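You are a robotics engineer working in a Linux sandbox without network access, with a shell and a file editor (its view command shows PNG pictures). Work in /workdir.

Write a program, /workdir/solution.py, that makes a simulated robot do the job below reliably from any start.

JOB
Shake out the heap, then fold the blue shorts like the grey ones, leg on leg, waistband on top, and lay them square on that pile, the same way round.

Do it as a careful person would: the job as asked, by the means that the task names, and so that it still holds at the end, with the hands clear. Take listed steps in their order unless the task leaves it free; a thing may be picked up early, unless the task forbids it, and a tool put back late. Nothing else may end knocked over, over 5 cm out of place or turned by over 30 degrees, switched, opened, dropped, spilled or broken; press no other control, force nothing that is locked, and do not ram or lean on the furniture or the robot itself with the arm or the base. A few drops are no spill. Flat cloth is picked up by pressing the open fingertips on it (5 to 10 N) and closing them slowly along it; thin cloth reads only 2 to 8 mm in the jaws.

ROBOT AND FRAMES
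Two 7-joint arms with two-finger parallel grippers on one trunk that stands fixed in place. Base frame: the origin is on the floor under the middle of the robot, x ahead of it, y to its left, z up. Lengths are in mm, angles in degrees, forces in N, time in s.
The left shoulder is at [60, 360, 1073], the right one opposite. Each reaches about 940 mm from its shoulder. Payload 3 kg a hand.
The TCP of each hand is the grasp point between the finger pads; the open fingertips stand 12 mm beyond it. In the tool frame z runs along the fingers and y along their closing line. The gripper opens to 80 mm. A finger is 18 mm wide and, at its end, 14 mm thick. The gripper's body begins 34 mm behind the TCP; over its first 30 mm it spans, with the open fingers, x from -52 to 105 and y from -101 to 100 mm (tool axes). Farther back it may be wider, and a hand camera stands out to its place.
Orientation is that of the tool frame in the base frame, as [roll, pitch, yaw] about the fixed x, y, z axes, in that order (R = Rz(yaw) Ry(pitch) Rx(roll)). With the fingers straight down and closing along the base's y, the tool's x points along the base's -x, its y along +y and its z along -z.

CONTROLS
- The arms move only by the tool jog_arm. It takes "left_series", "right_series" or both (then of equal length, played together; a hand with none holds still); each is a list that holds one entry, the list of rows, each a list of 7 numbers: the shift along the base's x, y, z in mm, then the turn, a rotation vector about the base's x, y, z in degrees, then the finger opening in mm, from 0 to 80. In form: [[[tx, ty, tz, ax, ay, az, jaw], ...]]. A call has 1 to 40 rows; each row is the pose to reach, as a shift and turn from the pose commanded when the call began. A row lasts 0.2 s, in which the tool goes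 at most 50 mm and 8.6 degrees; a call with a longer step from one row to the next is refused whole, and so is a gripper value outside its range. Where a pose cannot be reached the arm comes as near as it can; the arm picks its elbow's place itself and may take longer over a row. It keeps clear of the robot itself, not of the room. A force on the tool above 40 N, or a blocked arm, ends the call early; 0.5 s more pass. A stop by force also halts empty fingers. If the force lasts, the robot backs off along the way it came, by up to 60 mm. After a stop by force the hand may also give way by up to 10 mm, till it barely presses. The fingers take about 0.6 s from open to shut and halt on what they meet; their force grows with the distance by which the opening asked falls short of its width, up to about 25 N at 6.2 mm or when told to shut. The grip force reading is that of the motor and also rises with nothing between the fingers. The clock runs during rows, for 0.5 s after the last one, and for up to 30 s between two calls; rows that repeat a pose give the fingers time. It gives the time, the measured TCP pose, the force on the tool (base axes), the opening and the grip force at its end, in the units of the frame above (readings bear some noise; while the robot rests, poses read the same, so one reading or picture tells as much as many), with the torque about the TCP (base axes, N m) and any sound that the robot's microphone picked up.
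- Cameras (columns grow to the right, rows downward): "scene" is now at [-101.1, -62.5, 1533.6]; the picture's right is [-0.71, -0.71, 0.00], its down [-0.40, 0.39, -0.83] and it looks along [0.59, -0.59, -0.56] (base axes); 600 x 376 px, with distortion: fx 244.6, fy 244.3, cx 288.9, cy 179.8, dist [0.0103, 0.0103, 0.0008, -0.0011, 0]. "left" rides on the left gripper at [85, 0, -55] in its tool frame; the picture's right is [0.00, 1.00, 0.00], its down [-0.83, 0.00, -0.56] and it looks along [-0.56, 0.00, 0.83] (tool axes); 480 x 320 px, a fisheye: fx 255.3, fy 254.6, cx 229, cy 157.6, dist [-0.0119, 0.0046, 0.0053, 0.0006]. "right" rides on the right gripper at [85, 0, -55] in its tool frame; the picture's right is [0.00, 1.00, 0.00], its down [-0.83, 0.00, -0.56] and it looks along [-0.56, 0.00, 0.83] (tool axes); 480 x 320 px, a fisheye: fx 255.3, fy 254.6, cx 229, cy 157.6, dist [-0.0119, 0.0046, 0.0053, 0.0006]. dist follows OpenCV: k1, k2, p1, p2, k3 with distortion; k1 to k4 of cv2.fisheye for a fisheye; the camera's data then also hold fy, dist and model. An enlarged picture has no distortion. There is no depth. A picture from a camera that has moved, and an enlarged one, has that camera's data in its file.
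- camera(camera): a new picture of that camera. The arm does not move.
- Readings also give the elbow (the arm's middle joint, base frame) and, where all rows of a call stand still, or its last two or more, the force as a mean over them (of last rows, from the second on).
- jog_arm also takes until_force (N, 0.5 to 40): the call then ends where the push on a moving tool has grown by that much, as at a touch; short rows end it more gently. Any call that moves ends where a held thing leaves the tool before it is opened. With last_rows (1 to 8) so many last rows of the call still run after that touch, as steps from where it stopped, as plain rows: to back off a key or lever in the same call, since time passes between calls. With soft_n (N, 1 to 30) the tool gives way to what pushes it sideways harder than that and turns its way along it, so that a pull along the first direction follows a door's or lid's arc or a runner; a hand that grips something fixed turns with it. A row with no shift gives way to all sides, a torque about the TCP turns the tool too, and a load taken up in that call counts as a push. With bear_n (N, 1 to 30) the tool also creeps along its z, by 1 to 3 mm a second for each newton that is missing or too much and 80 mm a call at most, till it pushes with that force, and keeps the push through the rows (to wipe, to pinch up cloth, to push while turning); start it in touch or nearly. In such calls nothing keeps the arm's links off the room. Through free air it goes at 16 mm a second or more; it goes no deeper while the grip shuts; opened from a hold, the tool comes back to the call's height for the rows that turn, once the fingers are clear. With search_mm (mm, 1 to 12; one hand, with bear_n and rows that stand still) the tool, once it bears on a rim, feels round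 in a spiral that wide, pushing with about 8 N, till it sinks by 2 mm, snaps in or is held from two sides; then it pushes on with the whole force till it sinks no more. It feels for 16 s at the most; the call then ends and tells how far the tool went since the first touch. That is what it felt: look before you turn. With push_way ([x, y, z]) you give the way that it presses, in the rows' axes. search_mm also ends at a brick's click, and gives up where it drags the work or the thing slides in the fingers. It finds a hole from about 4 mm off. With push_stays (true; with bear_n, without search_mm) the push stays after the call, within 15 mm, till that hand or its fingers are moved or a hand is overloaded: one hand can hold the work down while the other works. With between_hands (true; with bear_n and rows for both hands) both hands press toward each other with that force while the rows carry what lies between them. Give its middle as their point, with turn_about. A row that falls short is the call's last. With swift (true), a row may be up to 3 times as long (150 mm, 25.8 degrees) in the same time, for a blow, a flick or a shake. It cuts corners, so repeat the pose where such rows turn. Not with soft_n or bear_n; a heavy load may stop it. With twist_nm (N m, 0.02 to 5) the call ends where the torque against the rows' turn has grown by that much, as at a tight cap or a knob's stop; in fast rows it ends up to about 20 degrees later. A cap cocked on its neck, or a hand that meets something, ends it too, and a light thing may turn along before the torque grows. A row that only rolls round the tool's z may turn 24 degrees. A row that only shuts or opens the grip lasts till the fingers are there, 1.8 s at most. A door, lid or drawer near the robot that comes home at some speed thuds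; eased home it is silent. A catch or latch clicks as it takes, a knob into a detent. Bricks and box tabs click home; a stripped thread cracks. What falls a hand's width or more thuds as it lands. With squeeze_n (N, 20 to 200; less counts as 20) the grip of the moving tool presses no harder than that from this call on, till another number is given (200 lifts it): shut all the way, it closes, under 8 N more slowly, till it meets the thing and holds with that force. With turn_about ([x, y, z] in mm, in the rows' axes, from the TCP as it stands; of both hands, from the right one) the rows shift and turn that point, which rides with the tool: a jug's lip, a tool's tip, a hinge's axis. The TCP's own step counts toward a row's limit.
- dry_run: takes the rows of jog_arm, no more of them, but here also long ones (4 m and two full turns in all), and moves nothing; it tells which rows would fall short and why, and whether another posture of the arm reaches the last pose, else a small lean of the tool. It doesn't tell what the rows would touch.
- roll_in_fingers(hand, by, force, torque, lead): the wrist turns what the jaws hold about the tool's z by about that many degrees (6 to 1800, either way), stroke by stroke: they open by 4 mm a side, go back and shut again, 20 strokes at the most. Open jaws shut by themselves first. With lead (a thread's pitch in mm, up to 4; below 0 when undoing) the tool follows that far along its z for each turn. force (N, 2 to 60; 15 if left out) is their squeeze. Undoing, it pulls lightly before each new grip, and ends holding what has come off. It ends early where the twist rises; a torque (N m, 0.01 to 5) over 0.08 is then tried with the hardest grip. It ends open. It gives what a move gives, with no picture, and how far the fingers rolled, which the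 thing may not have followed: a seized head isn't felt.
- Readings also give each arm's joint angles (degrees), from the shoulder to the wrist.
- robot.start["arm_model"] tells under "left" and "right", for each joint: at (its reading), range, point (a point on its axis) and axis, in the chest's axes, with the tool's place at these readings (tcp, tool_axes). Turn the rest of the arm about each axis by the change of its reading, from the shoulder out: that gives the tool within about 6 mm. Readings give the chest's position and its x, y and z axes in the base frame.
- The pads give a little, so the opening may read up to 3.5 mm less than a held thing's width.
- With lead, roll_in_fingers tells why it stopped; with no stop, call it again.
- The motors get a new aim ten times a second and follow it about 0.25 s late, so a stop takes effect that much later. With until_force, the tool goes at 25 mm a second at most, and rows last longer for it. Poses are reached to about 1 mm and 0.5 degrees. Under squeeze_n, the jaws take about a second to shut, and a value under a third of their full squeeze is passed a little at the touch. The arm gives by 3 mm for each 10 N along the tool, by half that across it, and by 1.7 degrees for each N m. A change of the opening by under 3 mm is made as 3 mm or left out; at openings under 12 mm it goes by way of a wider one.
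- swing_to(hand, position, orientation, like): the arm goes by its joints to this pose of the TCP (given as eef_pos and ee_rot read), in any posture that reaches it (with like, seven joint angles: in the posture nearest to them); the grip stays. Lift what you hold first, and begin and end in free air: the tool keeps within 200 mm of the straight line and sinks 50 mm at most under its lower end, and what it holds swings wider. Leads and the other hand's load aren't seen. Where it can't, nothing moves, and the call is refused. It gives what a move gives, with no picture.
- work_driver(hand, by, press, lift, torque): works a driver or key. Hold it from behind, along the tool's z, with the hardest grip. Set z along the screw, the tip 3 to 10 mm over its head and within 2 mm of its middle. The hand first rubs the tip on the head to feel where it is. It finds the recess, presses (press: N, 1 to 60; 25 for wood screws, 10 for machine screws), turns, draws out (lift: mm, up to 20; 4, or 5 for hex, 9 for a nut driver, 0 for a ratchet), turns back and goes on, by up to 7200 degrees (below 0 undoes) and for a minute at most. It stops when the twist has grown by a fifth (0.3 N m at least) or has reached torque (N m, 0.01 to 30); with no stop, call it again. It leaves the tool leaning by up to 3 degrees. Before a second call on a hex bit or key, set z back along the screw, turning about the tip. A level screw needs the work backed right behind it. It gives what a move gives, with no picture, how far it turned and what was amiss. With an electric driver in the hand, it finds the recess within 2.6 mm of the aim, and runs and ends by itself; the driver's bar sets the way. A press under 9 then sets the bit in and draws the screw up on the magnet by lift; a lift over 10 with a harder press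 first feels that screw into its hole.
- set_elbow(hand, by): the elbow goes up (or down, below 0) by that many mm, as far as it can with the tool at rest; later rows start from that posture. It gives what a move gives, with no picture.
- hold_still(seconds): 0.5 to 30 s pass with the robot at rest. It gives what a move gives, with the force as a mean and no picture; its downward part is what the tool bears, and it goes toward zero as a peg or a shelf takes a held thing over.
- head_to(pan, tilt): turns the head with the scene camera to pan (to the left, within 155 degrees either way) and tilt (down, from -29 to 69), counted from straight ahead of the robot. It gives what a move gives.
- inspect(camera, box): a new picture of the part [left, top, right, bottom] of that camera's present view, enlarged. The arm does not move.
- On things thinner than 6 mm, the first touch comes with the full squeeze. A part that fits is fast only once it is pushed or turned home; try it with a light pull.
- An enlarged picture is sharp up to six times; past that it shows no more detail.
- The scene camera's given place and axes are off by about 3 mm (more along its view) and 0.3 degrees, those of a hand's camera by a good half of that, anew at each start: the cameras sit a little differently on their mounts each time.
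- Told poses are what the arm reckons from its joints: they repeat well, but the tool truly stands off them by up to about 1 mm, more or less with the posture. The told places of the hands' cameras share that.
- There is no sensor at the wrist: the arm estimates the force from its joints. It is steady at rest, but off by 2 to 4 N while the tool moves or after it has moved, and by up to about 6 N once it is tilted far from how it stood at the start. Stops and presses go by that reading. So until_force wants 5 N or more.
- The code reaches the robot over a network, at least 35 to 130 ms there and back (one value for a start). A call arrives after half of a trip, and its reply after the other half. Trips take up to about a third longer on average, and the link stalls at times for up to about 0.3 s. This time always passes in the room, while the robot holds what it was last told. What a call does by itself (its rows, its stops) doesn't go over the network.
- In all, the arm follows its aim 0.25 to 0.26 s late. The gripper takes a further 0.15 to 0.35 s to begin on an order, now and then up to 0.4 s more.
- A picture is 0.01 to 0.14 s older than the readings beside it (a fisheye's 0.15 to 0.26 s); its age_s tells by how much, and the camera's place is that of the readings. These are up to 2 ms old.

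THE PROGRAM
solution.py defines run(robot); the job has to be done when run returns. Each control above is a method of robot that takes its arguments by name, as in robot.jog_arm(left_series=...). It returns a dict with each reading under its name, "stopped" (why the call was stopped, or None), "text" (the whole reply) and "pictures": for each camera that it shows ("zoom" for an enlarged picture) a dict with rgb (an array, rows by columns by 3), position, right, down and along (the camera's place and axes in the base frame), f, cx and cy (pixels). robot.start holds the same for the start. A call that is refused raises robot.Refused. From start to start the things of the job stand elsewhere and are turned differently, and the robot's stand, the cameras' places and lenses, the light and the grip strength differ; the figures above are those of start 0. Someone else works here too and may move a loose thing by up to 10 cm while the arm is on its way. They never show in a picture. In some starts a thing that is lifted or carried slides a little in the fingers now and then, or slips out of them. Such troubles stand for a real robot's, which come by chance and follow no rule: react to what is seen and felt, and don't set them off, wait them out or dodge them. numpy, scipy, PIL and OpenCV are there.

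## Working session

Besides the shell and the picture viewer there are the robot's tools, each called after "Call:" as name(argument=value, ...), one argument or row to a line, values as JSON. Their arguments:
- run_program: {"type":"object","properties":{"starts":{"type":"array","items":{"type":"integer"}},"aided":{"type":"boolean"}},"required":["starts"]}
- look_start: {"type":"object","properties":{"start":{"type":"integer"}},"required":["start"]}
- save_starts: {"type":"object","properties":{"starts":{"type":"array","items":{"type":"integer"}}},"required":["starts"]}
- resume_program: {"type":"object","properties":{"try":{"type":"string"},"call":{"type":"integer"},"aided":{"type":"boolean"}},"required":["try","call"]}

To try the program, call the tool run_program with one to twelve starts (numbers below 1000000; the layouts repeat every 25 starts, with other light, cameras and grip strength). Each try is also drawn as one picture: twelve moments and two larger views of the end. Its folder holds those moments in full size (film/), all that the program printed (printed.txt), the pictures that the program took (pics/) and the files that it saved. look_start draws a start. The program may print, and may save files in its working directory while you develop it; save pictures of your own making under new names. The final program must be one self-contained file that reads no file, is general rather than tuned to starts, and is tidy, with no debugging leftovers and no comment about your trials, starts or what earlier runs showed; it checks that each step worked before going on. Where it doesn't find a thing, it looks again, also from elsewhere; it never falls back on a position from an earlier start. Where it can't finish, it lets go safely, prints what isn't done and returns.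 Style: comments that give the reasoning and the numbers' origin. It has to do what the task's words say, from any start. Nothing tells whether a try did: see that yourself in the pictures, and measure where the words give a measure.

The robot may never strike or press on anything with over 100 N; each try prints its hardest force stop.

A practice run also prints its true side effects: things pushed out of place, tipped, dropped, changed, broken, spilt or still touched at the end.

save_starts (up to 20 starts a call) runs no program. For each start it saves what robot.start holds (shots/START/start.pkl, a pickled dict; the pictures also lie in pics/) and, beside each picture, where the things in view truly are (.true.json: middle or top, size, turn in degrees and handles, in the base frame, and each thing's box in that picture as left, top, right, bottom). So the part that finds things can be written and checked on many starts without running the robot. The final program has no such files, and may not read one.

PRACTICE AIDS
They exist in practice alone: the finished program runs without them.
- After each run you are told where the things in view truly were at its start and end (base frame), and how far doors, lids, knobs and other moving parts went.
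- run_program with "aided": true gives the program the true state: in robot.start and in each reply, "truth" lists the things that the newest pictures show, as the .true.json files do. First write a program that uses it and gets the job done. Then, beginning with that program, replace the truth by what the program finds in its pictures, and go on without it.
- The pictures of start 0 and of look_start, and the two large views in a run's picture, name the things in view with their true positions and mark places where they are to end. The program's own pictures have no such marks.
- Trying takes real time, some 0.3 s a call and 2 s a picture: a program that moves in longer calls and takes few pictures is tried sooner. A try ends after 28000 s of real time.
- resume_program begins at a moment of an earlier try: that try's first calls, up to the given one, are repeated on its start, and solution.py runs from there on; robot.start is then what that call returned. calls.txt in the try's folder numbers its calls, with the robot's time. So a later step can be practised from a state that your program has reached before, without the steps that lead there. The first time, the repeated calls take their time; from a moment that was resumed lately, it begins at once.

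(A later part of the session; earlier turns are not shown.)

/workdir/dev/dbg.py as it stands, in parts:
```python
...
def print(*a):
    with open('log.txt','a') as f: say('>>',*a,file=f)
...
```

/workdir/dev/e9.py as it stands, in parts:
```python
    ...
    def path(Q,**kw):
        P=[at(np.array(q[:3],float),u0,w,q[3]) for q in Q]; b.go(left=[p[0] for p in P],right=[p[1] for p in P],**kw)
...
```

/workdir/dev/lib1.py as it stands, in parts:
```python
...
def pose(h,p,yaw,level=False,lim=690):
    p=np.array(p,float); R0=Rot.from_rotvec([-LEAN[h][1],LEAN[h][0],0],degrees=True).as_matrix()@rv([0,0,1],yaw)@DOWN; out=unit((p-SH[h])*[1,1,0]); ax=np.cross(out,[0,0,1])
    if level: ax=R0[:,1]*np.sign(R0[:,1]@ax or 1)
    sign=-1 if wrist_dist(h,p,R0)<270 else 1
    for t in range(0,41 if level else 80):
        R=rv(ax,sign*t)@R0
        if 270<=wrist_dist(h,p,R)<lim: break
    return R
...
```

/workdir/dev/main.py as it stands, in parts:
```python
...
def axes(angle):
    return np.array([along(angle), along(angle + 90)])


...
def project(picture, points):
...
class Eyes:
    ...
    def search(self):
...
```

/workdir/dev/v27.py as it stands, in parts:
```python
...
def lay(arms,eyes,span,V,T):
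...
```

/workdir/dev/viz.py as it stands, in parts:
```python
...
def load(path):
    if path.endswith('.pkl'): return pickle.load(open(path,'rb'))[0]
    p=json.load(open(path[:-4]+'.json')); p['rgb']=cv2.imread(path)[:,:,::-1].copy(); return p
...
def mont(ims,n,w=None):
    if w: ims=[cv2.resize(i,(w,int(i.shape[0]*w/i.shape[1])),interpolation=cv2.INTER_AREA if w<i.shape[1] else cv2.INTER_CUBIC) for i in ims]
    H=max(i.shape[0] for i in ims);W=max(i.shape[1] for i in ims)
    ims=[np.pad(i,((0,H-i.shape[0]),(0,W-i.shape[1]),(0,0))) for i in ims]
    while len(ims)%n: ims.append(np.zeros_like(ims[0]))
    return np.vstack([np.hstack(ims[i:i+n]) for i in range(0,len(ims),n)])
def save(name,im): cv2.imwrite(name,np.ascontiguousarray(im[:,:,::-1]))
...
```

```bash
cd /workdir; for k in 25 29 34; do sed -n '20,42p' runs/029_start$k/log.txt | cut -c1-190; echo; done; python3 - <<'E'
import sys,re,glob,ast; sys.path.insert(0,'dev')
import numpy as np
from main import axes
END=np.array([692,-42.]); R={}
for d in sorted(glob.glob('runs/029*')):
    out=[]
    for l in open(d+'/log.txt'):
        m=re.search(r'PIC \d+ lay(\d)t(\d+) (.*)',l)
        if m and m[3].strip():
            c=np.array(ast.literal_eval(m[3])[0],float); loc=(c[:2,:2]-END)@axes(30).T; z=c[:2,2]
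            R.setdefault((int(m[1]),int(m[2])),[]).append((d[-2:],loc,z))
for k in sorted(R):
    print(k)
    for d,loc,z in R[k]: print('   ',d,loc.round().astype(int).tolist(),(z-745).astype(int),'AB',int(np.linalg.norm(loc[0]-loc[1])))
E
```

```text
18 43.7 find_hems release r:[570, -450, 935] F[0, 1, 0] w79.9 
19   PIC 5 taketip ([[479, -186, 761], [595, -544, 757], [602, -566, 749], [630, -289, 751]], 'neck', [614.0, -464.0, 747.0], 'open', 0.23, 'top', 842.0)
20 46.5 take_tip take r:[503, -219, 781] F[-1, 2, 0] w69.9 
21 48.5 take_tip pinch r:[503, -220, 761] F[-1, 1, 4] w69.9 7 (right hand): the force on the tool changed by as much as 
22 54.8 take_tip pinch r:[503, -220, 760] F[-2, 1, 6] w5.2 
23 59.2 hang_and_trail go r:[590, -80, 1449] F[0, 1, -2] w4.8 
24 60.2 hang_and_trail shake r:[590, -80, 1488] F[1, 3, -4] w4.8 
25 63.1 hang_and_trail shake r:[590, -80, 1448] F[-1, 2, -2] w4.8 
26 64.3 hang_and_trail hanging l:[480, 280, 1000] F[1, 0, 0] w79.9 r:[590, -80, 1448] F[-1, 2, -2] w4.8 
27   PIC 6 hangandtrail ([[567, -55, 1447], [525, -109, 791], [620, -68, 819], [563, -169, 1028]], 'neck', [702.0, -102.0, 946.0], 'open', 0.1, 'top', 1464.0)
>> hanging from one hand: 705 mm long
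28 70.7 hang_and_trail go r:[570, -530, 985] F[0, 1, 2] w4.4 
29   PIC 7 taketip ([[550, -501, 988], [517, -27, 756], [564, -17, 752], [544, -275, 747]], 'neck', [677.0, -150.0, 760.0], 'open', 0.4, 'top', 1001.0)
30 73.9 take_tip take l:[559, -50, 781] F[0, 0, 1] w69.9 
31 75.8 take_tip pinch l:[560, -50, 764] F[0, 0, 2] w69.9 7 (left hand): the force on the tool changed by as much as w
32 82.1 take_tip pinch l:[559, -50, 763] F[-1, 0, 6] w7.4 
33 85.3 hold_by_hems hold_up l:[480, 26, 1218] F[1, 1, -2] w7.0 r:[480, -444, 1220] F[0, 2, 0] w4.4 
34 88.8 hold_by_hems tighten l:[480, 91, 1218] F[0, 1, -2] w6.7 r:[480, -511, 1220] F[0, 1, 2] w0.0 15 (right hand): the held thing left the tool; the commanded
>> trouble: the right hand has lost the cloth
35 90.3 put_down shift r:[480, -511, 1220] F[0, 1, 2] w79.9 
36 91.7 put_down reset r:[480, -511, 1220] F[0, 1, 2] w79.9 
37 94.8 put_down reset l:[480, 91, 1218] F[0, 1, -2] w6.7 r:[500, -420, 1195] F[-2, 0, 0] w79.9 
38 98.3 put_down park r:[480, -600, 1000] F[-1, 2, 1] w79.9 

18 38.6 find_hems release r:[570, -449, 935] F[1, 0, -1] w80.1 
19   PIC 5 taketip ([[483, -180, 762], [599, -537, 758], [577, -544, 783], [627, -299, 752]], 'neck', [595.0, -472.0, 746.0], 'open', 0.23, 'top', 844.0)
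20 41.2 take_tip take r:[508, -216, 781] F[0, 1, 0] w69.9 
21 43.2 take_tip pinch r:[509, -216, 761] F[0, 0, 2] w69.9 7 (right hand): the force on the tool changed by as much as 
22 49.3 take_tip pinch r:[509, -216, 761] F[0, 1, 6] w4.9 
23 53.7 hang_and_trail go r:[590, -80, 1447] F[0, 0, -4] w4.2 
24 54.8 hang_and_trail shake r:[589, -80, 1488] F[1, 1, -4] w4.2 
25 57.6 hang_and_trail shake r:[590, -81, 1446] F[0, -1, -4] w3.9 
26 58.7 hang_and_trail hanging l:[480, 280, 1000] F[1, -2, 1] w80.1 r:[590, -81, 1447] F[0, 0, -4] w3.9 
27   PIC 6 hangandtrail ([[563, -63, 1456], [577, -17, 768], [569, -155, 796], [716, -9, 1022]], 'neck', [637.0, -63.0, 915.0], 'open', 0.1, 'top', 1467.0)
>> hanging from one hand: 705 mm long
28 64.9 hang_and_trail go r:[570, -530, 986] F[0, 0, -1] w3.9 
29   PIC 7 taketip ([[551, -505, 1000], [544, 79, 762], [553, -39, 750], [687, -279, 755]], 'neck', [577.0, -135.0, 747.0], 'open', 0.35, 'top', 1009.0)
30 67.7 take_tip take l:[549, 46, 782] F[2, 0, 0] w69.9 
31 69.7 take_tip pinch l:[548, 46, 760] F[1, 0, 2] w69.9 7 (left hand): the force on the tool changed by as much as w
32 75.8 take_tip pinch l:[549, 46, 760] F[2, -1, 6] w4.2 
33 79.0 hold_by_hems hold_up l:[480, 25, 1218] F[2, 0, -2] w3.9 r:[480, -445, 1219] F[1, -1, -3] w3.9 
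34 83.7 hold_by_hems tighten l:[480, 132, 1217] F[2, -1, -2] w3.9 r:[480, -552, 1220] F[2, 0, -1] w0.0 22 (right hand): the held thing left the tool; the commanded
>> trouble: the right hand has lost the cloth
35 85.0 put_down shift r:[480, -552, 1220] F[2, 0, -1] w80.1 
36 86.3 put_down reset r:[480, -552, 1220] F[2, 0, -1] w80.1 
37 89.5 put_down reset l:[480, 132, 1217] F[2, -1, -2] w3.9 r:[500, -420, 1195] F[1, -1, -1] w80.1 
38 92.6 put_down park r:[480, -600, 999] F[1, -1, 0] w80.1 

18 38.6 find_hems release r:[570, -450, 936] F[0, 0, -2] w79.6 
19   PIC 5 taketip ([[492, -184, 761], [597, -548, 753], [595, -577, 749], [632, -294, 750]], 'neck', [602.0, -465.0, 747.0], 'open', 0.23, 'top', 839.0)
20 41.3 take_tip take r:[512, -216, 781] F[1, -1, 1] w69.6 
21 43.3 take_tip pinch r:[513, -217, 760] F[0, 0, 1] w69.6 7 (right hand): the force on the tool changed by as much as 
22 49.4 take_tip pinch r:[513, -216, 760] F[-1, -1, 6] w5.2 
23 53.8 hang_and_trail go r:[590, -80, 1448] F[-1, 0, -3] w4.6 
24 54.7 hang_and_trail shake r:[589, -80, 1487] F[0, 0, -4] w4.8 
25 57.8 hang_and_trail shake r:[589, -80, 1447] F[-1, 0, -3] w4.8 
26 58.9 hang_and_trail hanging l:[480, 280, 1000] F[0, 0, 1] w80.0 r:[589, -80, 1447] F[-1, 0, -3] w4.8 
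27   PIC 6 hangandtrail ([[579, -70, 1450], [557, -19, 768], [583, -145, 789], [707, 12, 1020]], 'neck', [640.0, -57.0, 909.0], 'open', 0.1, 'top', 1468.0)
>> hanging from one hand: 705 mm long
28 65.1 hang_and_trail go r:[570, -530, 985] F[1, 1, 0] w4.6 
29   PIC 7 taketip ([[561, -518, 990], [552, 77, 761], [572, -38, 748], [638, -252, 747]], 'neck', [587.0, -203.0, 746.0], 'open', 0.34, 'top', 1006.0)
30 67.7 take_tip take l:[554, 49, 781] F[-1, 0, 0] w70.0 
31 69.8 take_tip pinch l:[555, 49, 760] F[-1, 0, 1] w70.0 7 (left hand): the force on the tool changed by as much as w
32 75.9 take_tip pinch l:[555, 48, 760] F[-1, 0, 6] w4.6 
33 79.0 hold_by_hems hold_up l:[480, 25, 1217] F[0, -1, -2] w4.4 r:[480, -445, 1219] F[1, 0, -2] w4.4 
34 83.2 hold_by_hems tighten l:[480, 118, 1218] F[0, -1, -3] w4.2 r:[480, -536, 1220] F[-1, 1, -1] w0.0 19 (right hand): the held thing left the tool; the commanded
>> trouble: the right hand has lost the cloth
35 84.7 put_down shift r:[480, -536, 1220] F[0, 1, -1] w80.0 
36 86.1 put_down reset r:[480, -536, 1220] F[0, 1, -1] w80.0 
37 89.1 put_down reset l:[479, 118, 1217] F[0, 0, -1] w4.2 r:[500, -420, 1195] F[0, 0, -1] w80.0 
38 92.3 put_down park r:[480, -600, 1000] F[0, 1, 0] w80.0 

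(0, 7)
    26 [[-23, -134], [-45, -132]] [14  8] AB 21
    27 [[-6, -121], [-38, -163]] [ 2 15] AB 52
    28 [[6, -139], [-45, -148]] [13 17] AB 52
    30 [[-19, -184], [-43, -130]] [14  9] AB 59
    32 [[-46, -151], [-63, -161]] [29  3] AB 19
    35 [[-21, -146], [-47, -169]] [12 12] AB 34
    36 [[-36, -126], [-333, 17]] [14 60] AB 329
(0, 12)
    26 [[-21, -143], [-43, -132]] [13  8] AB 24
    27 [[-11, -108], [-52, -166]] [ 1 18] AB 71
    28 [[-15, -156], [-167, -119]] [13  9] AB 156
    30 [[-34, -191], [-60, -133]] [14  9] AB 63
    32 [[-41, -152], [-64, -181]] [24 11] AB 37
    33 [[-40, -162], [-83, -151]] [2 4] AB 43
    35 [[-27, -160], [-44, -176]] [7 6] AB 23
    36 [[-30, -112], [-371, 33]] [15 68] AB 370
(1, 7)
    27 [[-9, -123], [-54, -171]] [ 3 16] AB 65
    28 [[-10, -158], [-50, -159]] [13 13] AB 40
    32 [[-41, -157], [-63, -185]] [24  8] AB 35
    33 [[-26, -167], [-79, -151]] [6 2] AB 55
    35 [[-15, -152], [-55, -185]] [8 7] AB 52
    36 [[-33, -129], [-340, 21]] [15 63] AB 341
(1, 11)
    28 [[-12, -156], [-49, -161]] [13 18] AB 37
(1, 12)
    26 [[-42, -156], [-47, -141]] [17  5] AB 15
    27 [[-17, -135], [-53, -172]] [ 2 17] AB 52
    30 [[-34, -203], [-53, -137]] [15  8] AB 68
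    32 [[-54, -166], [-72, -181]] [31 14] AB 23
    35 [[-25, -161], [-49, -179]] [11  9] AB 29
    36 [[-31, -132], [-351, 25]] [14 58] AB 355
(2, 7)
    26 [[-35, -157], [-49, -152]] [21  5] AB 15
    27 [[-9, -133], [-58, -182]] [ 7 15] AB 69
    28 [[-15, -169], [-47, -154]] [13  1] AB 36
    30 [[-43, -210], [-54, -148]] [16  8] AB 63
    32 [[-45, -168], [-75, -194]] [24 12] AB 39
    35 [[-23, -159], [-67, -190]] [13  9] AB 54
    36 [[-28, -136], [-351, 25]] [14 56] AB 360
(2, 8)
    26 [[-30, -163], [-59, -169]] [13  8] AB 28
    32 [[-43, -172], [-80, -202]] [18 13] AB 48
(2, 11)
    30 [[-48, -217], [-54, -146]] [15  7] AB 71
    35 [[-26, -169], [-57, -195]] [12  7] AB 40
(2, 12)
    27 [[-16, -138], [-57, -183]] [ 3 16] AB 60
    28 [[-16, -165], [-55, -168]] [12 15] AB 39
    30 [[-45, -199], [-60, -133]] [12  4] AB 68
    32 [[-48, -173], [-80, -204]] [21 13] AB 44
    33 [[-30, -174], [-84, -164]] [6 2] AB 55
    36 [[-32, -133], [-359, 28]] [16 60] AB 364
(3, 7)
    26 [[-37, -151], [-51, -141]] [24 10] AB 17
    27 [[-12, -132], [-50, -177]] [ 7 16] AB 59
    28 [[-12, -162], [-47, -164]] [12 13] AB 36
    30 [[-43, -207], [-50, -143]] [13  8] AB 64
    33 [[-26, -171], [-88, -160]] [8 2] AB 62
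    36 [[-29, -130], [-349, 23]] [15 60] AB 355
(3, 8)
    27 [[-16, -139], [-51, -175]] [ 5 15] AB 50
(3, 11)
    33 [[-24, -172], [-89, -162]] [9 3] AB 65
    36 [[-28, -141], [-370, 37]] [15 64] AB 385
(3, 12)
    26 [[-43, -170], [-47, -156]] [15  6] AB 14
    28 [[-21, -169], [-51, -156]] [13  2] AB 32
    30 [[-47, -212], [-52, -147]] [17 10] AB 65
    32 [[-52, -179], [-83, -205]] [22 12] AB 40
    33 [[-41, -174], [-83, -151]] [ 5 17] AB 47
    35 [[-29, -168], [-50, -185]] [16  6] AB 26
    36 [[-28, -138], [-364, 26]] [14 59] AB 373
(4, 7)
    26 [[-24, -158], [-63, -171]] [13  7] AB 41
    27 [[-9, -136], [-58, -185]] [ 2 15] AB 69
    28 [[-11, -165], [-44, -160]] [13  2] AB 33
    30 [[-40, -208], [-46, -142]] [16  7] AB 66
    32 [[-39, -166], [-87, -204]] [16 13] AB 61
    33 [[-30, -182], [-89, -162]] [ 4 15] AB 62
    35 [[-24, -160], [-56, -186]] [14  7] AB 40
(4, 12)
    26 [[-38, -164], [-58, -155]] [13  7] AB 22
    27 [[-16, -142], [-56, -186]] [ 7 16] AB 59
    28 [[-9, -164], [-51, -173]] [13 16] AB 42
    30 [[-43, -208], [-49, -144]] [17  8] AB 65
    33 [[-28, -176], [-93, -166]] [6 2] AB 66
    35 [[-27, -166], [-63, -171]] [12 13] AB 36
    36 [[-60, -141], [-349, 22]] [ 8 60] AB 332
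```

```bash
cd /workdir && python3 - <<'E'
import re,glob
for d in sorted(glob.glob('runs/02[01569]_*'),key=lambda d:[int(x) for x in re.findall(r'\d+',d)]):
    L=open(d+'/log.txt').read().split('\n')
    for i,l in enumerate(L):
        if 'hold_by_hems hold_up' in l and i+1<len(L) and 'tighten' in L[i+1]:
            n=L[i+1]; m=re.search(r'l:\[(.*?)\] F\[(.*?)\] w([\d.]+) r:\[(.*?)\] F\[(.*?)\] w([\d.]+) ?(.*)',n)
            w0=re.findall(r' w([\d.]+)',l)
            sp=int(m[1].split(',')[1])-int(m[4].split(',')[1])
            res=next((x for x in L[i+2:i+9] if x.startswith('>> ')),'')
            print(d[5:],n.split()[1],sp,'Fy',m[2].split(',')[1],m[5].split(',')[1],'w',w0,m[3],m[6],m[7][:30],'|',re.findall(r'-?\d+',res)[1:])
E
```

```text
020_start0 81.1 645 Fy  -3  5 w ['3.6', '4.8'] 3.6 5.0 20 (right hand): the force on  | ['498', '342', '-39']
020_start1 81.5 554 Fy  -5  4 w ['5.0', '6.1'] 5.0 6.5 22 (left hand): the force on t | ['222', '291', '-119']
020_start1 150.5 648 Fy  -7  5 w ['3.2', '2.9'] 3.2 2.9 20 (left hand): the force on t | []
020_start2 78.4 647 Fy  -6  5 w ['2.6', '3.4'] 2.6 3.4 20 (left hand): the force on t | ['522', '300', '-207']
020_start3 81.2 649 Fy  1  0 w ['4.9', '2.6'] 4.9 0.3 18 (right hand): the held thin | []
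020_start5 80.9 608 Fy  -4  2 w ['4.0', '2.9'] 4.0 2.9 16 (right hand): the force on  | ['453', '231', '101']
020_start5 122.4 626 Fy  -3  2 w ['4.2', '2.9'] 4.2 3.1 18 (right hand): the force on  | ['492', '399', '-169']
020_start6 82.7 641 Fy  -3  4 w ['3.5', '4.0'] 3.5 4.0 19 (right hand): the force on  | ['507', '366', '91']
020_start7 81.7 629 Fy  -5  4 w ['5.9', '2.6'] 5.9 2.2 18 (right hand): the force on  | ['195', '417', '157']
020_start7 150.5 653 Fy  -4  4 w ['3.7', '4.1'] 3.7 4.1 20 (right hand): the force on  | []
020_start8 77.7 649 Fy  -6  2 w ['3.1', '3.8'] 3.1 3.8 20 (left hand): the force on t | ['501', '345', '23']
020_start9 82.9 640 Fy  -2  3 w ['4.8', '3.8'] 4.2 4.2 19 (left hand): the force on t | ['495', '330', '-16']
020_start10 77.7 606 Fy  1  2 w ['4.2', '3.5'] 4.2 3.8 16 (left hand): the force on t | ['531', '363', '-193']
020_start11 81.9 648 Fy  -3  4 w ['3.4', '3.6'] 3.3 3.6 20 (right hand): the force on  | ['486', '330', '-81']
021_start12 82.3 574 Fy  -3  2 w ['4.5', '6.1'] 4.5 6.4 17 (left hand): the force on t | ['282', '231', '-82']
021_start12 151.3 604 Fy  -4  5 w ['4.2', '3.8'] 4.2 3.8 16 (left hand): the force on t | ['312', '246', '112']
021_start13 79.4 642 Fy  -4  4 w ['4.2', '4.0'] 4.2 4.0 20 (right hand): the force on  | ['381', '240', '30']
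021_start14 79.4 547 Fy  -3  4 w ['3.1', '5.3'] 3.1 5.6 22 (right hand): the force on  | ['300', '444', '-6']
021_start14 147.9 610 Fy  -4  3 w ['4.8', '3.9'] 4.8 3.9 16 (right hand): the force on  | ['330', '456', '13']
021_start15 77.7 643 Fy  -4  4 w ['3.5', '3.8'] 3.5 3.8 20 (left hand): the force on t | ['384', '333', '-10']
021_start16 81.3 660 Fy  -4  4 w ['3.0', '4.2'] 3.0 4.2 21 (left hand): the force on t | ['363', '297', '-34']
021_start16 153.0 659 Fy  -5  2 w ['3.4', '2.7'] 3.4 2.7 21 (right hand): the force on  | ['363', '399', '-1']
021_start17 101.9 495 Fy  -4  4 w ['1.7', '4.1'] 1.7 4.1 17 (right hand): the force on  | ['423', '87', '-1']
021_start17 174.7 645 Fy  -3  3 w ['3.8', '3.8'] 3.8 4.1 20 (left hand): the force on t | []
021_start18 80.1 625 Fy  -5  5 w ['3.4', '3.9'] 3.4 3.9 18 (left hand): the force on t | ['375', '297', '37']
021_start18 151.5 654 Fy  -4  4 w ['3.9', '3.4'] 3.9 3.4 21 (left hand): the force on t | ['351', '372', '-3']
021_start19 81.6 613 Fy  -2  4 w ['4.1', '4.3'] 4.1 4.3 16 (right hand): the force on  | ['411', '309', '71']
021_start20 82.0 647 Fy  -5  5 w ['2.9', '3.8'] 2.9 3.8 20 (right hand): the force on  | ['366', '270', '-0']
021_start20 155.7 666 Fy  -5  5 w ['3.8', '3.2'] 3.8 3.2 22 (left hand): the force on t | ['321', '411', '33']
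021_start21 77.0 601 Fy  -1  3 w ['4.0', '4.3'] 4.3 4.3 15 (right hand): the force on  | ['435', '384', '16']
021_start22 81.6 588 Fy  -2  3 w ['4.2', '4.6'] 4.2 4.8 17 (left hand): the force on t | ['258', '312', '-54']
021_start22 158.2 656 Fy  -3  5 w ['4.2', '4.6'] 4.2 4.6 21 (left hand): the force on t | ['342', '369', '-13']
021_start23 88.5 561 Fy  0  0 w ['4.3', '3.5'] 4.3 3.5 11 (left hand): the force on t | ['390', '375', '-2']
025_start0 84.1 528 Fy  0  4 w ['7.9', '6.6'] 7.9 6.6 13 (right hand): the force on  | ['387', '228', '-49']
025_start1 82.7 552 Fy  -6  5 w ['4.3', '5.0'] 4.3 5.4 21 (left hand): the force on t | ['219', '357', '-114']
025_start1 162.1 669 Fy  -6  5 w ['3.2', '3.6'] 3.2 3.6 22 (right hand): the force on  | ['402', '327', '-11']
025_start2 81.1 667 Fy  -4  5 w ['3.1', '3.4'] 3.1 3.4 22 (left hand): the force on t | ['429', '285', '47']
025_start3 84.4 579 Fy  -2  4 w ['4.6', '6.1'] 4.6 5.8 22 (left hand): the force on t | ['276', '282', '35']
025_start3 166.5 701 Fy  -2  4 w ['4.1', '2.3'] 4.1 2.3 25 (right hand): the force on  | ['435', '312', '43']
025_start4 88.0 647 Fy  -4  4 w ['4.2', '4.2'] 4.2 4.2 20 (left hand): the force on t | ['420', '291', '46']
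025_start5 83.2 623 Fy  -3  2 w ['2.9', '4.0'] 2.9 4.0 17 (right hand): the force on  | ['405', '300', '-79']
025_start6 82.7 585 Fy  -3  4 w ['4.2', '4.1'] 3.7 4.1 13 (right hand): the force on  | ['480', '372', '-138']
025_start7 84.9 636 Fy  -3  3 w ['3.3', '4.1'] 3.3 4.1 19 (right hand): the force on  | ['417', '291', '-39']
025_start8 81.8 683 Fy  -6  5 w ['2.3', '3.6'] 2.3 3.6 Jr[37, -30, -48, 115, -22, 87, | ['393', '303', '-22']
025_start9 83.5 624 Fy  -2  4 w ['3.8', '4.5'] 2.6 4.5 Jr[40, -32, -47, 116, -23, 87, | ['393', '240', '-158']
025_start9 121.7 677 Fy  -3  4 w ['2.6', '5.1'] 2.6 5.1 Jr[62, -36, -61, 104, -31, 95, | ['438', '402', '37']
025_start10 78.6 597 Fy  -4  4 w ['7.3', '4.5'] 7.3 4.5 15 (left hand): the force on t | ['246', '498', '145']
025_start10 154.5 627 Fy  -2  4 w ['2.8', '5.2'] 2.8 5.6 21 (left hand): the force on t | ['231', '426', '-60']
025_start11 84.5 650 Fy  -3  5 w ['3.9', '4.4'] 3.9 5.0 20 (left hand): the force on t | ['471', '303', '28']
026_start12 84.8 595 Fy  -4  5 w ['4.2', '2.9'] 4.2 2.9 17 (right hand): the force on  | ['342', '240', '-107']
026_start12 118.4 568 Fy  -7  5 w ['4.2', '4.5'] 4.2 4.8 17 (left hand): the force on t | ['432', '345', '-158']
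026_start13 84.4 656 Fy  -2  5 w ['4.4', '4.8'] 4.4 4.8 21 (right hand): the force on  | ['471', '273', '38']
026_start14 78.2 612 Fy  -4  5 w ['4.5', '2.0'] 4.5 2.0 17 (left hand): the force on t | ['405', '252', '60']
026_start14 151.5 556 Fy  -4  5 w ['5.3', '3.9'] 5.3 3.9 18 (left hand): the force on t | ['201', '390', '21']
026_start15 80.2 660 Fy  -5  6 w ['3.2', '3.8'] 3.2 3.8 21 (left hand): the force on t | ['432', '297', '55']
026_start16 83.2 668 Fy  -5  4 w ['3.8', '3.8'] 3.8 3.4 22 (right hand): the force on  | ['408', '285', '53']
026_start17 82.5 621 Fy  -3  6 w ['3.5', '3.8'] 3.5 3.8 17 (left hand): the force on t | ['477', '300', '20']
026_start18 81.8 612 Fy  -4  6 w ['3.6', '3.9'] 3.6 3.9 16 (left hand): the force on t | ['465', '282', '10']
026_start19 83.7 722 Fy  0  1 w ['3.4', '4.3'] 3.2 0.0 26 (right hand): the held thin | []
026_start20 85.0 629 Fy  -4  2 w ['5.1', '3.5'] 5.1 3.5 18 (right hand): the force on  | ['222', '486', '-96']
026_start20 162.2 608 Fy  -5  4 w ['3.8', '3.2'] 3.8 3.2 18 (right hand): the force on  | ['405', '273', '-151']
026_start21 79.3 593 Fy  -5  5 w ['4.7', '3.7'] 4.7 3.7 17 (left hand): the force on t | ['387', '249', '86']
026_start21 109.9 613 Fy  -4  5 w ['4.3', '3.7'] 4.3 3.7 17 (right hand): the force on  | ['489', '396', '-213']
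026_start22 87.7 596 Fy  -1  2 w ['3.8', '3.4'] 3.6 3.4 19 (right hand): the force on  | ['390', '186', '-109']
026_start22 122.1 601 Fy  -2  4 w ['3.6', '6.5'] 3.6 6.5 Jr[110, 21, -136, 108, 14, 88, | ['351', '354', '-3']
026_start23 78.9 574 Fy  -2  1 w ['5.1', '3.9'] 5.1 3.9 12 (right hand): the force on  | ['531', '393', '76']
029_start25 88.8 602 Fy  1  1 w ['7.0', '4.4'] 6.7 0.0 15 (right hand): the held thin | []
029_start26 84.7 631 Fy  -6  6 w ['4.1', '4.3'] 4.1 4.7 19 (left hand): the force on t | ['417', '282', '58']
029_start27 78.5 605 Fy  -1  5 w ['3.9', '3.9'] 3.9 3.9 18 (right hand): the force on  | ['405', '312', '-19']
029_start28 82.3 631 Fy  -5  6 w ['3.5', '3.9'] 3.5 3.9 18 (left hand): the force on t | ['405', '288', '31']
029_start29 83.7 684 Fy  -1  0 w ['3.9', '3.9'] 3.9 0.0 22 (right hand): the held thin | []
029_start30 79.8 637 Fy  -3  2 w ['4.0', '4.0'] 4.0 4.0 19 (right hand): the force on  | ['471', '294', '20']
029_start31 94.3 570 Fy  -3  3 w ['8.5', '7.4'] 8.5 7.2 15 (left hand): the force on t | ['234', '333', '33']
029_start31 170.5 626 Fy  -3  2 w ['3.4', '4.5'] 3.4 4.7 19 (right hand): the force on  | ['201', '384', '139']
029_start32 83.0 633 Fy  -4  4 w ['4.5', '4.3'] 4.5 4.3 18 (left hand): the force on t | ['435', '282', '29']
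029_start33 82.5 620 Fy  -4  3 w ['4.5', '4.0'] 4.5 4.0 17 (right hand): the force on  | ['459', '315', '48']
029_start34 83.2 654 Fy  -1  1 w ['4.4', '4.4'] 4.2 0.0 19 (right hand): the held thin | []
029_start35 87.7 660 Fy  -1  3 w ['3.8', '1.9'] 3.8 1.9 21 (left hand): the force on t | ['465', '312', '61']
029_start36 82.7 631 Fy  -2  3 w ['5.0', '4.2'] 4.8 4.5 18 (left hand): the force on t | ['504', '309', '35']
```

```bash
cd /workdir && for d in runs/029_start{26,27,28,30,31,32,33,35,36}; do echo "== $d"; grep '>>' $d/log.txt | grep -v 'variant\|>> lay' | cut -c1-150; done; python3 dev/fin.py v1.png '029*' 5 380
```

```text
== runs/029_start26
>> hanging from one hand: 535 mm long
>> hanging from one hand: 705 mm long
>> two corners held: 631 mm apart, hanging 417 mm deep, 282 mm wide at the bottom, lowest 58 mm off the middle
>> far corners [713.   8.] [ 731. -336.]: 344 mm apart, edge bulges 5 mm
>> waistband held: 324 mm between the hands
>> waistband lies 356 mm wide at [667.  56.] [ 675. -300.]
>> upper leg ends 67 mm short of the waistband
>> upper leg ends 107 mm short of the waistband
>> folded waistband: 154 mm wide at [ 683. -138.] [ 679. -292.]
>> folded waistband held: 116 mm between the hands
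>> folded shorts at [ 622.7 -126.2   26.4]
>> edges out by [4. 3. 4. 3.]
>> legs 280 mm out at 53, drawn by 35
>> folded shorts at [ 635.7 -139.9   25.4]
>> edges out by [4. 5. 4. 5.]
>> folded waistband: 160 mm wide at [701.  22.] [ 789. -112.]
>> refold grip ok
== runs/029_start27
>> hanging from one hand: 535 mm long
>> hanging from one hand: 705 mm long
>> two corners held: 604 mm apart, hanging 405 mm deep, 312 mm wide at the bottom, lowest -19 mm off the middle
>> far corners [731.   0.] [ 717. -360.]: 360 mm apart, edge bulges 3 mm
>> waistband held: 337 mm between the hands
>> waistband lies 364 mm wide at [681.  50.] [ 675. -314.]
>> upper leg ends 50 mm short of the waistband
>> upper leg ends 86 mm short of the waistband
>> folded waistband: 186 mm wide at [ 679. -140.] [ 669. -326.]
>> folded waistband: 181 mm wide at [ 687. -146.] [ 671. -326.]
>> folded waistband held: 142 mm between the hands
>> folded shorts at [ 624.3 -117.1   28.8]
>> edges out by [ 2. 13.  2. 13.]
>> folded waistband: 177 mm wide at [701.  48.] [ 781. -110.]
>> folded waistband: 183 mm wide at [707.  52.] [ 793. -110.]
>> refold grip ok
== runs/029_start28
>> hanging from one hand: 535 mm long
>> hanging from one hand: 705 mm long
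>> two corners held: 631 mm apart, hanging 405 mm deep, 288 mm wide at the bottom, lowest 31 mm off the middle
>> far corners [723. -14.] [ 717. -380.]: 366 mm apart, edge bulges 4 mm
>> waistband held: 344 mm between the hands
>> waistband lies 368 mm wide at [671.  58.] [ 683. -310.]
>> upper leg ends 56 mm short of the waistband
>> upper leg ends 90 mm short of the waistband
>> folded waistband: 178 mm wide at [ 679. -138.] [ 685. -316.]
>> folded waistband held: 140 mm between the hands
>> folded shorts at [ 610.8 -116.5   26.5]
>> edges out by [-2.  1. -2.  1.]
>> legs 279 mm out at 77, drawn by 36
>> folded shorts at [ 624.2 -132.1   23.7]
>> edges out by [-3.  1. -3.  1.]
>> folded waistband: 165 mm wide at [707.  30.] [ 779. -118.]
>> refold grip ok
== runs/029_start30
>> hanging from one hand: 535 mm long
>> hanging from one hand: 705 mm long
>> two corners held: 637 mm apart, hanging 471 mm deep, 294 mm wide at the bottom, lowest 20 mm off the middle
>> far corners [721. -22.] [ 713. -382.]: 360 mm apart, edge bulges 5 mm
>> waistband held: 341 mm between the hands
>> waistband lies 368 mm wide at [671.  56.] [ 679. -312.]
>> upper leg ends 61 mm short of the waistband
>> upper leg ends 83 mm short of the waistband
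>> folded waistband: 170 mm wide at [ 679. -138.] [ 679. -308.]
>> folded waistband held: 128 mm between the hands
>> folded shorts at [ 631.6 -143.1   27.4]
>> edges out by [ 1. 17.  1. 17.]
>> folded waistband: 174 mm wide at [699.  42.] [ 779. -112.]
>> refold grip ok
== runs/029_start31
>> hanging from one hand: 535 mm long
>> hanging from one hand: 681 mm long
>> two corners held: 570 mm apart, hanging 234 mm deep, 333 mm wide at the bottom, lowest 33 mm off the middle
>> hanging from one hand: 660 mm long
>> hanging from one hand: 666 mm long
>> two corners held: 625 mm apart, hanging 201 mm deep, 384 mm wide at the bottom, lowest 139 mm off the middle
>> STOP slow
== runs/029_start32
>> hanging from one hand: 535 mm long
>> hanging from one hand: 705 mm long
>> two corners held: 633 mm apart, hanging 435 mm deep, 282 mm wide at the bottom, lowest 29 mm off the middle
>> far corners [713. -10.] [ 711. -368.]: 358 mm apart, edge bulges 7 mm
>> waistband held: 336 mm between the hands
>> waistband lies 368 mm wide at [669.  62.] [ 679. -306.]
>> upper leg ends 62 mm short of the waistband
>> upper leg ends 98 mm short of the waistband
>> folded waistband: 178 mm wide at [ 681. -128.] [ 671. -306.]
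>> folded waistband held: 135 mm between the hands
>> folded shorts at [ 636.6 -137.4   27.5]
>> edges out by [11.  8. 11.  8.]
>> folded waistband: 182 mm wide at [699.  54.] [799. -98.]
>> trouble: the cloth at [767. -90.] is out of the right hand's reach
>> STOP restart
== runs/029_start33
>> hanging from one hand: 535 mm long
>> hanging from one hand: 705 mm long
>> two corners held: 620 mm apart, hanging 459 mm deep, 315 mm wide at the bottom, lowest 48 mm off the middle
>> far corners [739.   6.] [ 741. -356.]: 362 mm apart, edge bulges 7 mm
>> waistband held: 333 mm between the hands
>> waistband lies 362 mm wide at [665.  56.] [ 675. -306.]
>> upper leg ends 60 mm short of the waistband
>> upper leg ends 80 mm short of the waistband
>> folded waistband: 162 mm wide at [ 681. -132.] [ 675. -294.]
>> folded waistband held: 122 mm between the hands
>> folded shorts at [ 630.7 -117.5   29.7]
>> edges out by [14.  9. 14.  9.]
>> folded waistband: 184 mm wide at [693.  62.] [787. -96.]
>> refold grip ok
== runs/029_start35
>> hanging from one hand: 535 mm long
>> hanging from one hand: 705 mm long
>> two corners held: 660 mm apart, hanging 465 mm deep, 312 mm wide at the bottom, lowest 61 mm off the middle
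>> far corners [759.   4.] [ 757. -358.]: 362 mm apart, edge bulges 1 mm
>> waistband held: 344 mm between the hands
>> waistband lies 366 mm wide at [661.  60.] [ 671. -306.]
>> upper leg ends 44 mm short of the waistband
>> upper leg ends 106 mm short of the waistband
>> folded waistband: 182 mm wide at [ 667. -128.] [ 671. -310.]
>> folded waistband held: 143 mm between the hands
>> folded shorts at [ 626.2 -126.4   26.2]
>> edges out by [8. 8. 8. 8.]
>> legs 294 mm out at 55, drawn by 21
>> folded shorts at [ 632.2 -133.5   25.7]
>> edges out by [8. 9. 8. 9.]
>> folded waistband: 186 mm wide at [699.  50.] [ 793. -110.]
>> refold grip ok
== runs/029_start36
>> hanging from one hand: 535 mm long
>> hanging from one hand: 705 mm long
>> two corners held: 631 mm apart, hanging 504 mm deep, 309 mm wide at the bottom, lowest 35 mm off the middle
>> far corners [739.   2.] [ 745. -360.]: 362 mm apart, edge bulges 2 mm
>> waistband held: 337 mm between the hands
>> waistband lies 370 mm wide at [669.  60.] [ 675. -310.]
>> upper leg ends 52 mm short of the waistband
>> upper leg ends 104 mm short of the waistband
>> folded waistband: 144 mm wide at [ 679. -140.] [ 677. -284.]
>> folded waistband held: 104 mm between the hands
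>> folded shorts at [594.9 -92.4  25.5]
>> edges out by [22. 26. 22. 26.]
>> folded waistband: 175 mm wide at [707.  38.] [ 763. -128.]
>> refold grip ok
```

View /workdir/v1.png

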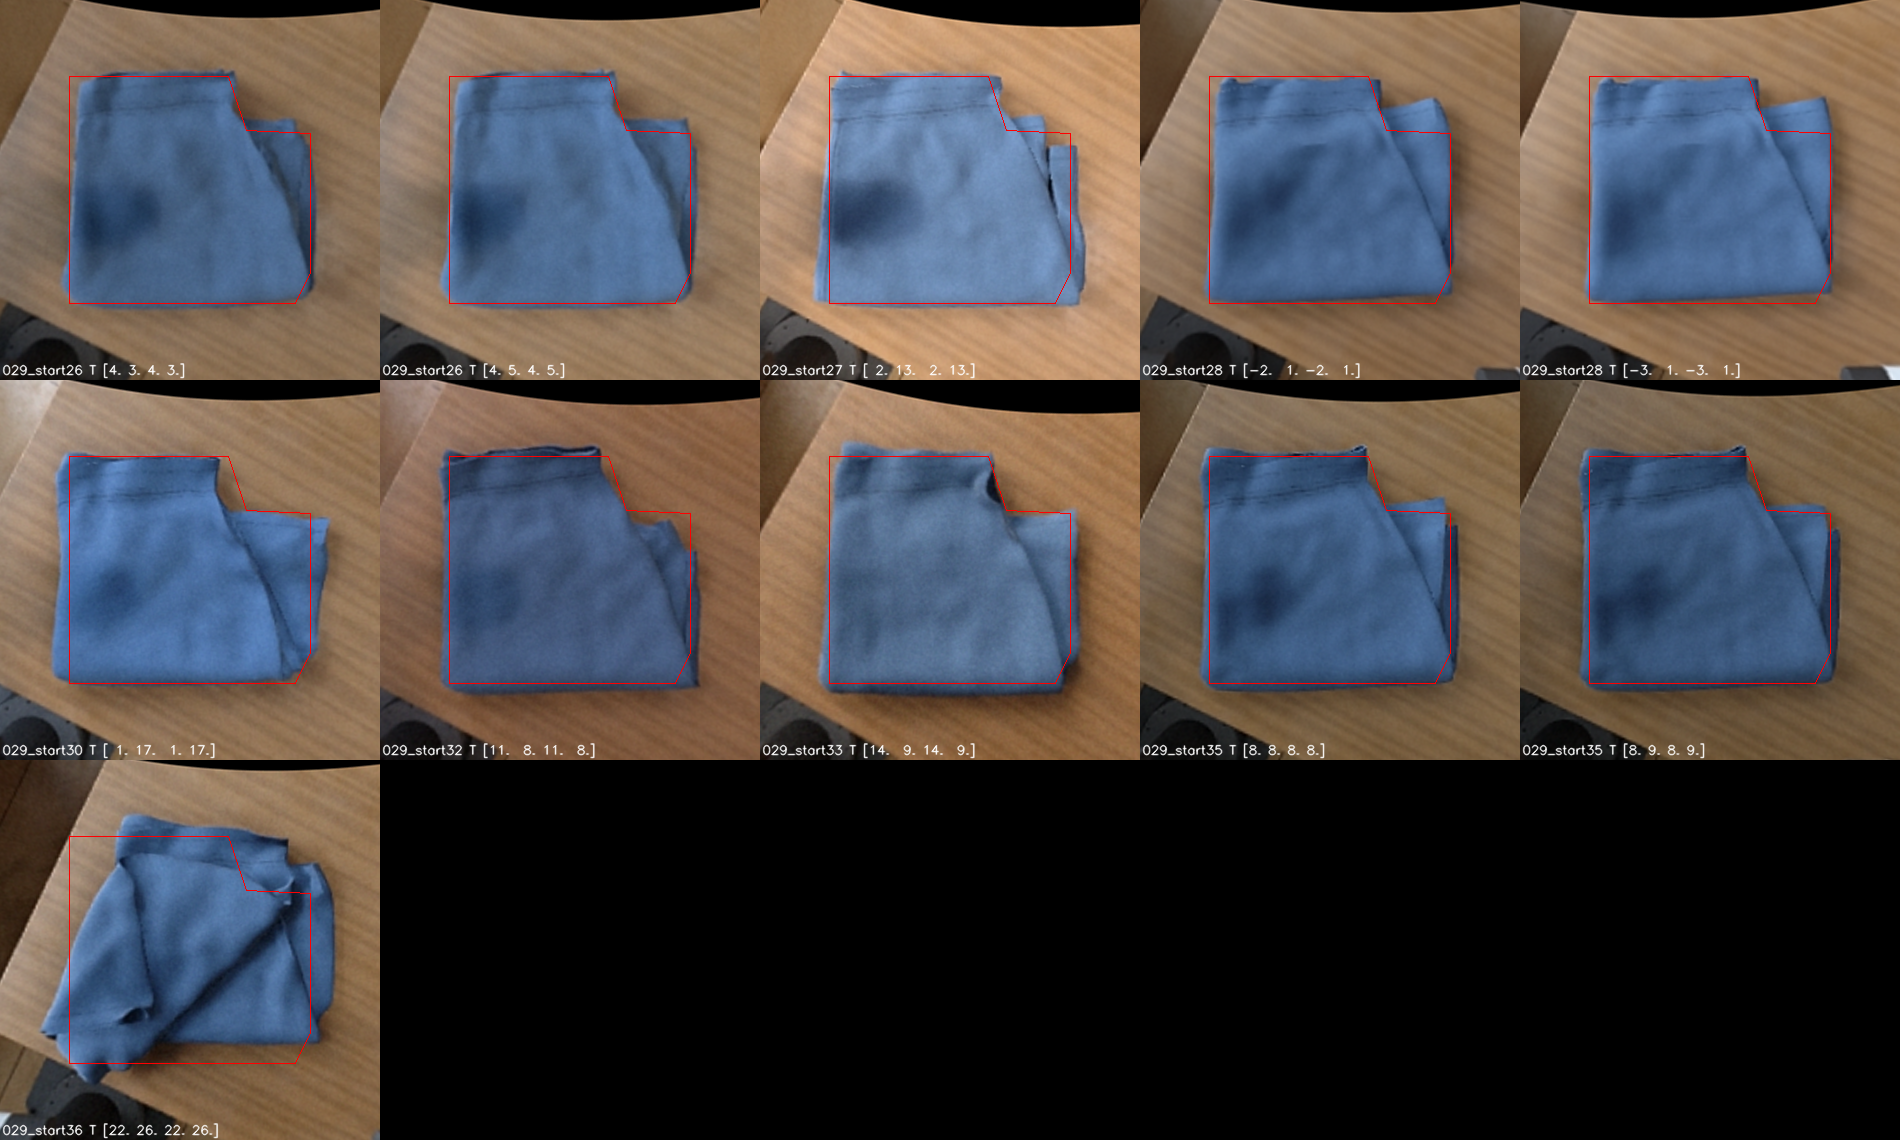

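```bash
cd /workdir && ls shots/0/pics; python3 - <<'E'
import json,glob
for f in sorted(glob.glob('shots/0/pics/*.true.json')):
    j=json.load(open(f)); 
    for t in (j if isinstance(j,list) else j.get('things',j)):
        if 'shorts' in str(t.get('name')): print(f[-25:],t)
E
python3 - <<'E'
import sys,re,pickle; sys.path.insert(0,'/workdir/dev')
from viz import *
import main
ims=[]
for d in ['025_start2','025_start6','025_start7']:
    L=open(f'runs/{d}/log.txt').read().split('\n'); i=[k for k,l in enumerate(L) if l.startswith('>> pile at')][0]
    m=re.search(r'PIC (\d+) (\w+)',L[i-1]); f=f'runs/{d}/p_{int(m[1]):02d}_{m[2]}.pkl'
    p,truth,st=pickle.load(open(f,'rb'))
    g=[t for t in truth if 'grey' in t['name']]; print(g)
    t=g[0]; W=620; pose=np.array([*t['centre'][:2],t['yaw']+90])
    U,V=np.meshgrid(np.linspace(220,-220,W),np.linspace(220,-220,W),indexing='ij')
    xy=np.stack([U,V],-1)@main.axes(pose[2])+pose[:2]
    uv=project(p,np.dstack([xy,np.full_like(U,775)])).astype(np.float32); o=cv2.remap(p['rgb'],uv[...,0],uv[...,1],cv2.INTER_CUBIC)
    for t,c in zip(g,[(255,0,0),(0,255,0)]):
        a,b=t['size'][1]/2,t['size'][0]/2
        B=(np.array([(-a,b),(a,b),(a,-b),(-a,-b)])@main.axes(t['yaw']+90)+t['centre'][:2]-pose[:2])@main.axes(pose[2]).T
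        cv2.polylines(o,[((220-B[:,::-1])*W/440).astype(np.int32)],True,c,1)
    ims.append(o)
save('v1.png',mont(ims,3))
E
```

```text
000_left.json
000_left.png
000_left.true.json
000_right.json
000_right.png
000_right.true.json
000_scene.json
000_scene.png
000_scene.true.json
0/pics/000_left.true.json {'name': 'blue shorts', 'centre': [632.0, -355.0, 778.0], 'corners': [[750.0, -423.0, 756.0], [674.0, -243.0, 746.0], [543.0, -286.0, 779.0], [574.0, -481.0, 771.0]], 'top_z': 863.0, 'own_corners': [[583.0, -344.0, 746.0], [589.0, -461.0, 746.0], [697.0, -476.0, 748.0], [724.0, -326.0, 748.0]], 'lies_open': 0.18, 'neck': [652.0, -431.0, 746.0], 'box': [29, 132, 141, 239]}
0/pics/000_left.true.json {'name': 'folded grey shorts', 'centre': [623.0, -720.0, 769.0], 'size': [317.0, 278.0, 16.0], 'yaw': -83.0, 'tilt': 0, 'foot_top_z': [761.0, 777.0], 'box': [-60, 122, 40, 224]}
/pics/000_right.true.json {'name': 'blue shorts', 'centre': [632.0, -355.0, 778.0], 'corners': [[750.0, -423.0, 756.0], [674.0, -243.0, 746.0], [543.0, -286.0, 779.0], [574.0, -481.0, 771.0]], 'top_z': 863.0, 'own_corners': [[583.0, -344.0, 746.0], [589.0, -461.0, 746.0], [697.0, -476.0, 748.0], [724.0, -326.0, 748.0]], 'lies_open': 0.18, 'neck': [652.0, -431.0, 746.0], 'box': [209, 151, 345, 257]}
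/pics/000_right.true.json {'name': 'folded grey shorts', 'centre': [623.0, -720.0, 769.0], 'size': [317.0, 278.0, 16.0], 'yaw': -83.0, 'tilt': 0, 'foot_top_z': [761.0, 777.0], 'box': [25, 137, 186, 247]}
/pics/000_scene.true.json {'name': 'blue shorts', 'centre': [632.0, -355.0, 778.0], 'corners': [[750.0, -423.0, 756.0], [674.0, -243.0, 746.0], [543.0, -286.0, 779.0], [574.0, -481.0, 771.0]], 'top_z': 863.0, 'own_corners': [[583.0, -344.0, 746.0], [589.0, -461.0, 746.0], [697.0, -476.0, 748.0], [724.0, -326.0, 748.0]], 'lies_open': 0.18, 'neck': [652.0, -431.0, 746.0], 'box': [185, 213, 247, 256]}
/pics/000_scene.true.json {'name': 'folded grey shorts', 'centre': [623.0, -720.0, 769.0], 'size': [317.0, 278.0, 16.0], 'yaw': -83.0, 'tilt': 0, 'foot_top_z': [761.0, 777.0], 'box': [238, 185, 315, 227]}
[{'name': 'folded grey shorts', 'centre': [629.0, -800.0, 769.0], 'size': [317.0, 278.0, 16.0], 'yaw': -81.0, 'tilt': 0, 'foot_top_z': [761.0, 777.0]}, {'name': 'folded grey shorts', 'centre': [624.0, -807.0, 753.0], 'size': [317.0, 278.0, 16.0], 'yaw': -84.0, 'tilt': 0, 'foot_top_z': [745.0, 761.0]}]
[{'name': 'folded grey shorts', 'centre': [608.0, -795.0, 769.0], 'size': [317.0, 278.0, 16.0], 'yaw': -75.0, 'tilt': 0, 'foot_top_z': [761.0, 777.0]}, {'name': 'folded grey shorts', 'centre': [604.0, -802.0, 753.0], 'size': [317.0, 278.0, 16.0], 'yaw': -78.0, 'tilt': 0, 'foot_top_z': [745.0, 761.0]}]
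[{'name': 'folded grey shorts', 'centre': [691.0, -703.0, 769.0], 'size': [317.0, 278.0, 16.0], 'yaw': -76.0, 'tilt': 0, 'foot_top_z': [761.0, 777.0]}, {'name': 'folded grey shorts', 'centre': [687.0, -710.0, 753.0], 'size': [317.0, 278.0, 16.0], 'yaw': -79.0, 'tilt': 0, 'foot_top_z': [745.0, 761.0]}]
```

View /workdir/v1.png

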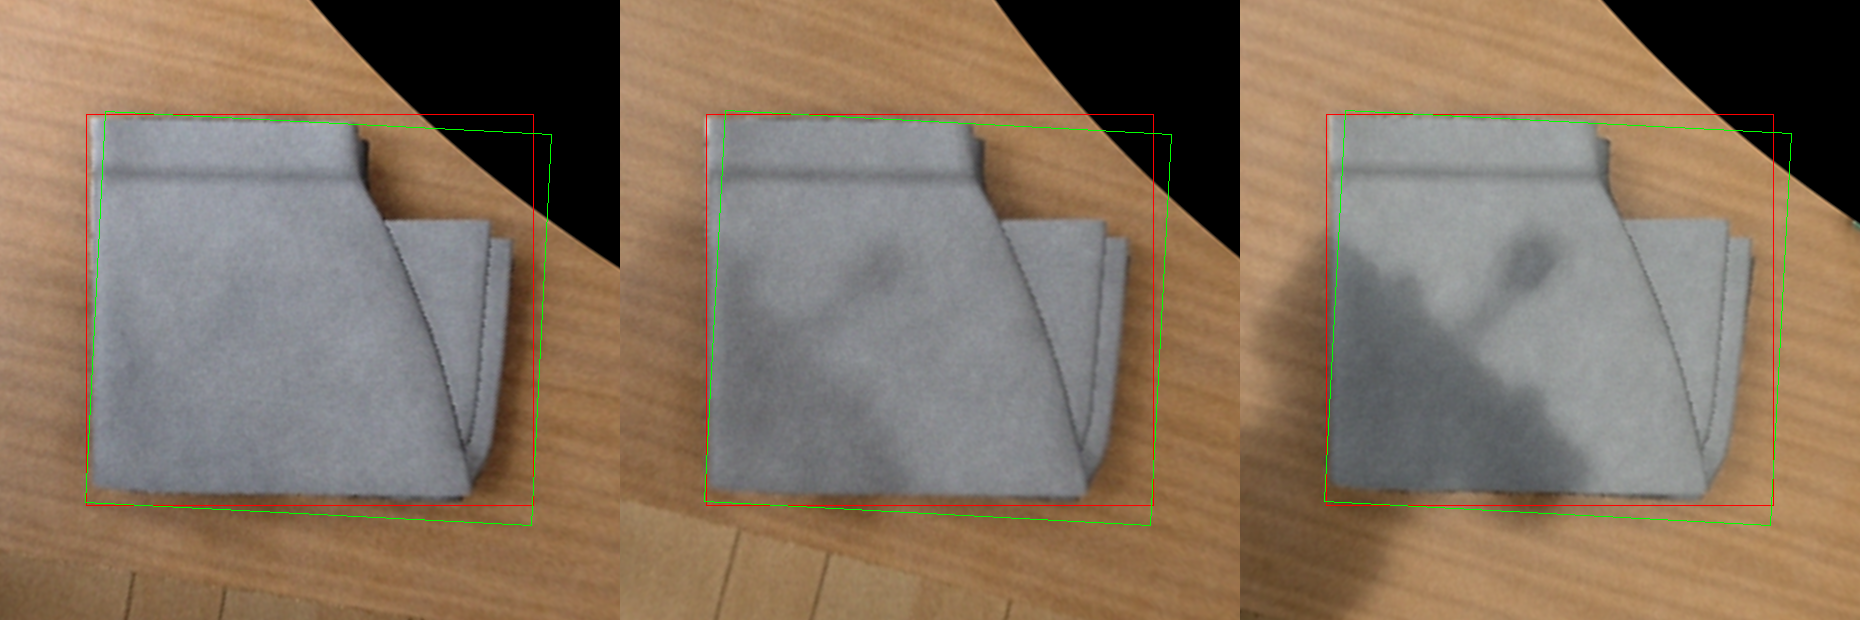

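```bash
cd /workdir && python3 - <<'E'
import sys,re,pickle; sys.path.insert(0,'/workdir/dev')
from viz import *
import main
ims=[]; END=np.array([692,-42.])
for k in [26,27,28,30,32,33,35,36]:
    f=sorted(glob.glob(f'runs/029_start{k}/p_*_lay*.pkl'))[-1]
    p,truth,st=pickle.load(open(f,'rb')); W=470
    U,V=np.meshgrid(np.linspace(90,-380,W),np.linspace(200,-270,W),indexing='ij')
    xy=np.stack([U,V],-1)@main.axes(30)+END
    uv=project(p,np.dstack([xy,np.full_like(U,751)])).astype(np.float32); o=cv2.remap(p['rgb'],uv[...,0],uv[...,1],cv2.INTER_CUBIC)
    for u in range(-300,100,100):
        for v in range(-200,201,100): cv2.drawMarker(o,(200-v,90-u),(255,255,0),0,6)
    cv2.putText(o,f[9:],(2,W-6),0,.45,(255,0,255),1); ims.append(o)
ims.append(cv2.resize(p['rgb'],(470,int(470*p['rgb'].shape[0]/p['rgb'].shape[1]))))
save('v1.png',mont(ims,4))
E
```

```text
(no output)
```

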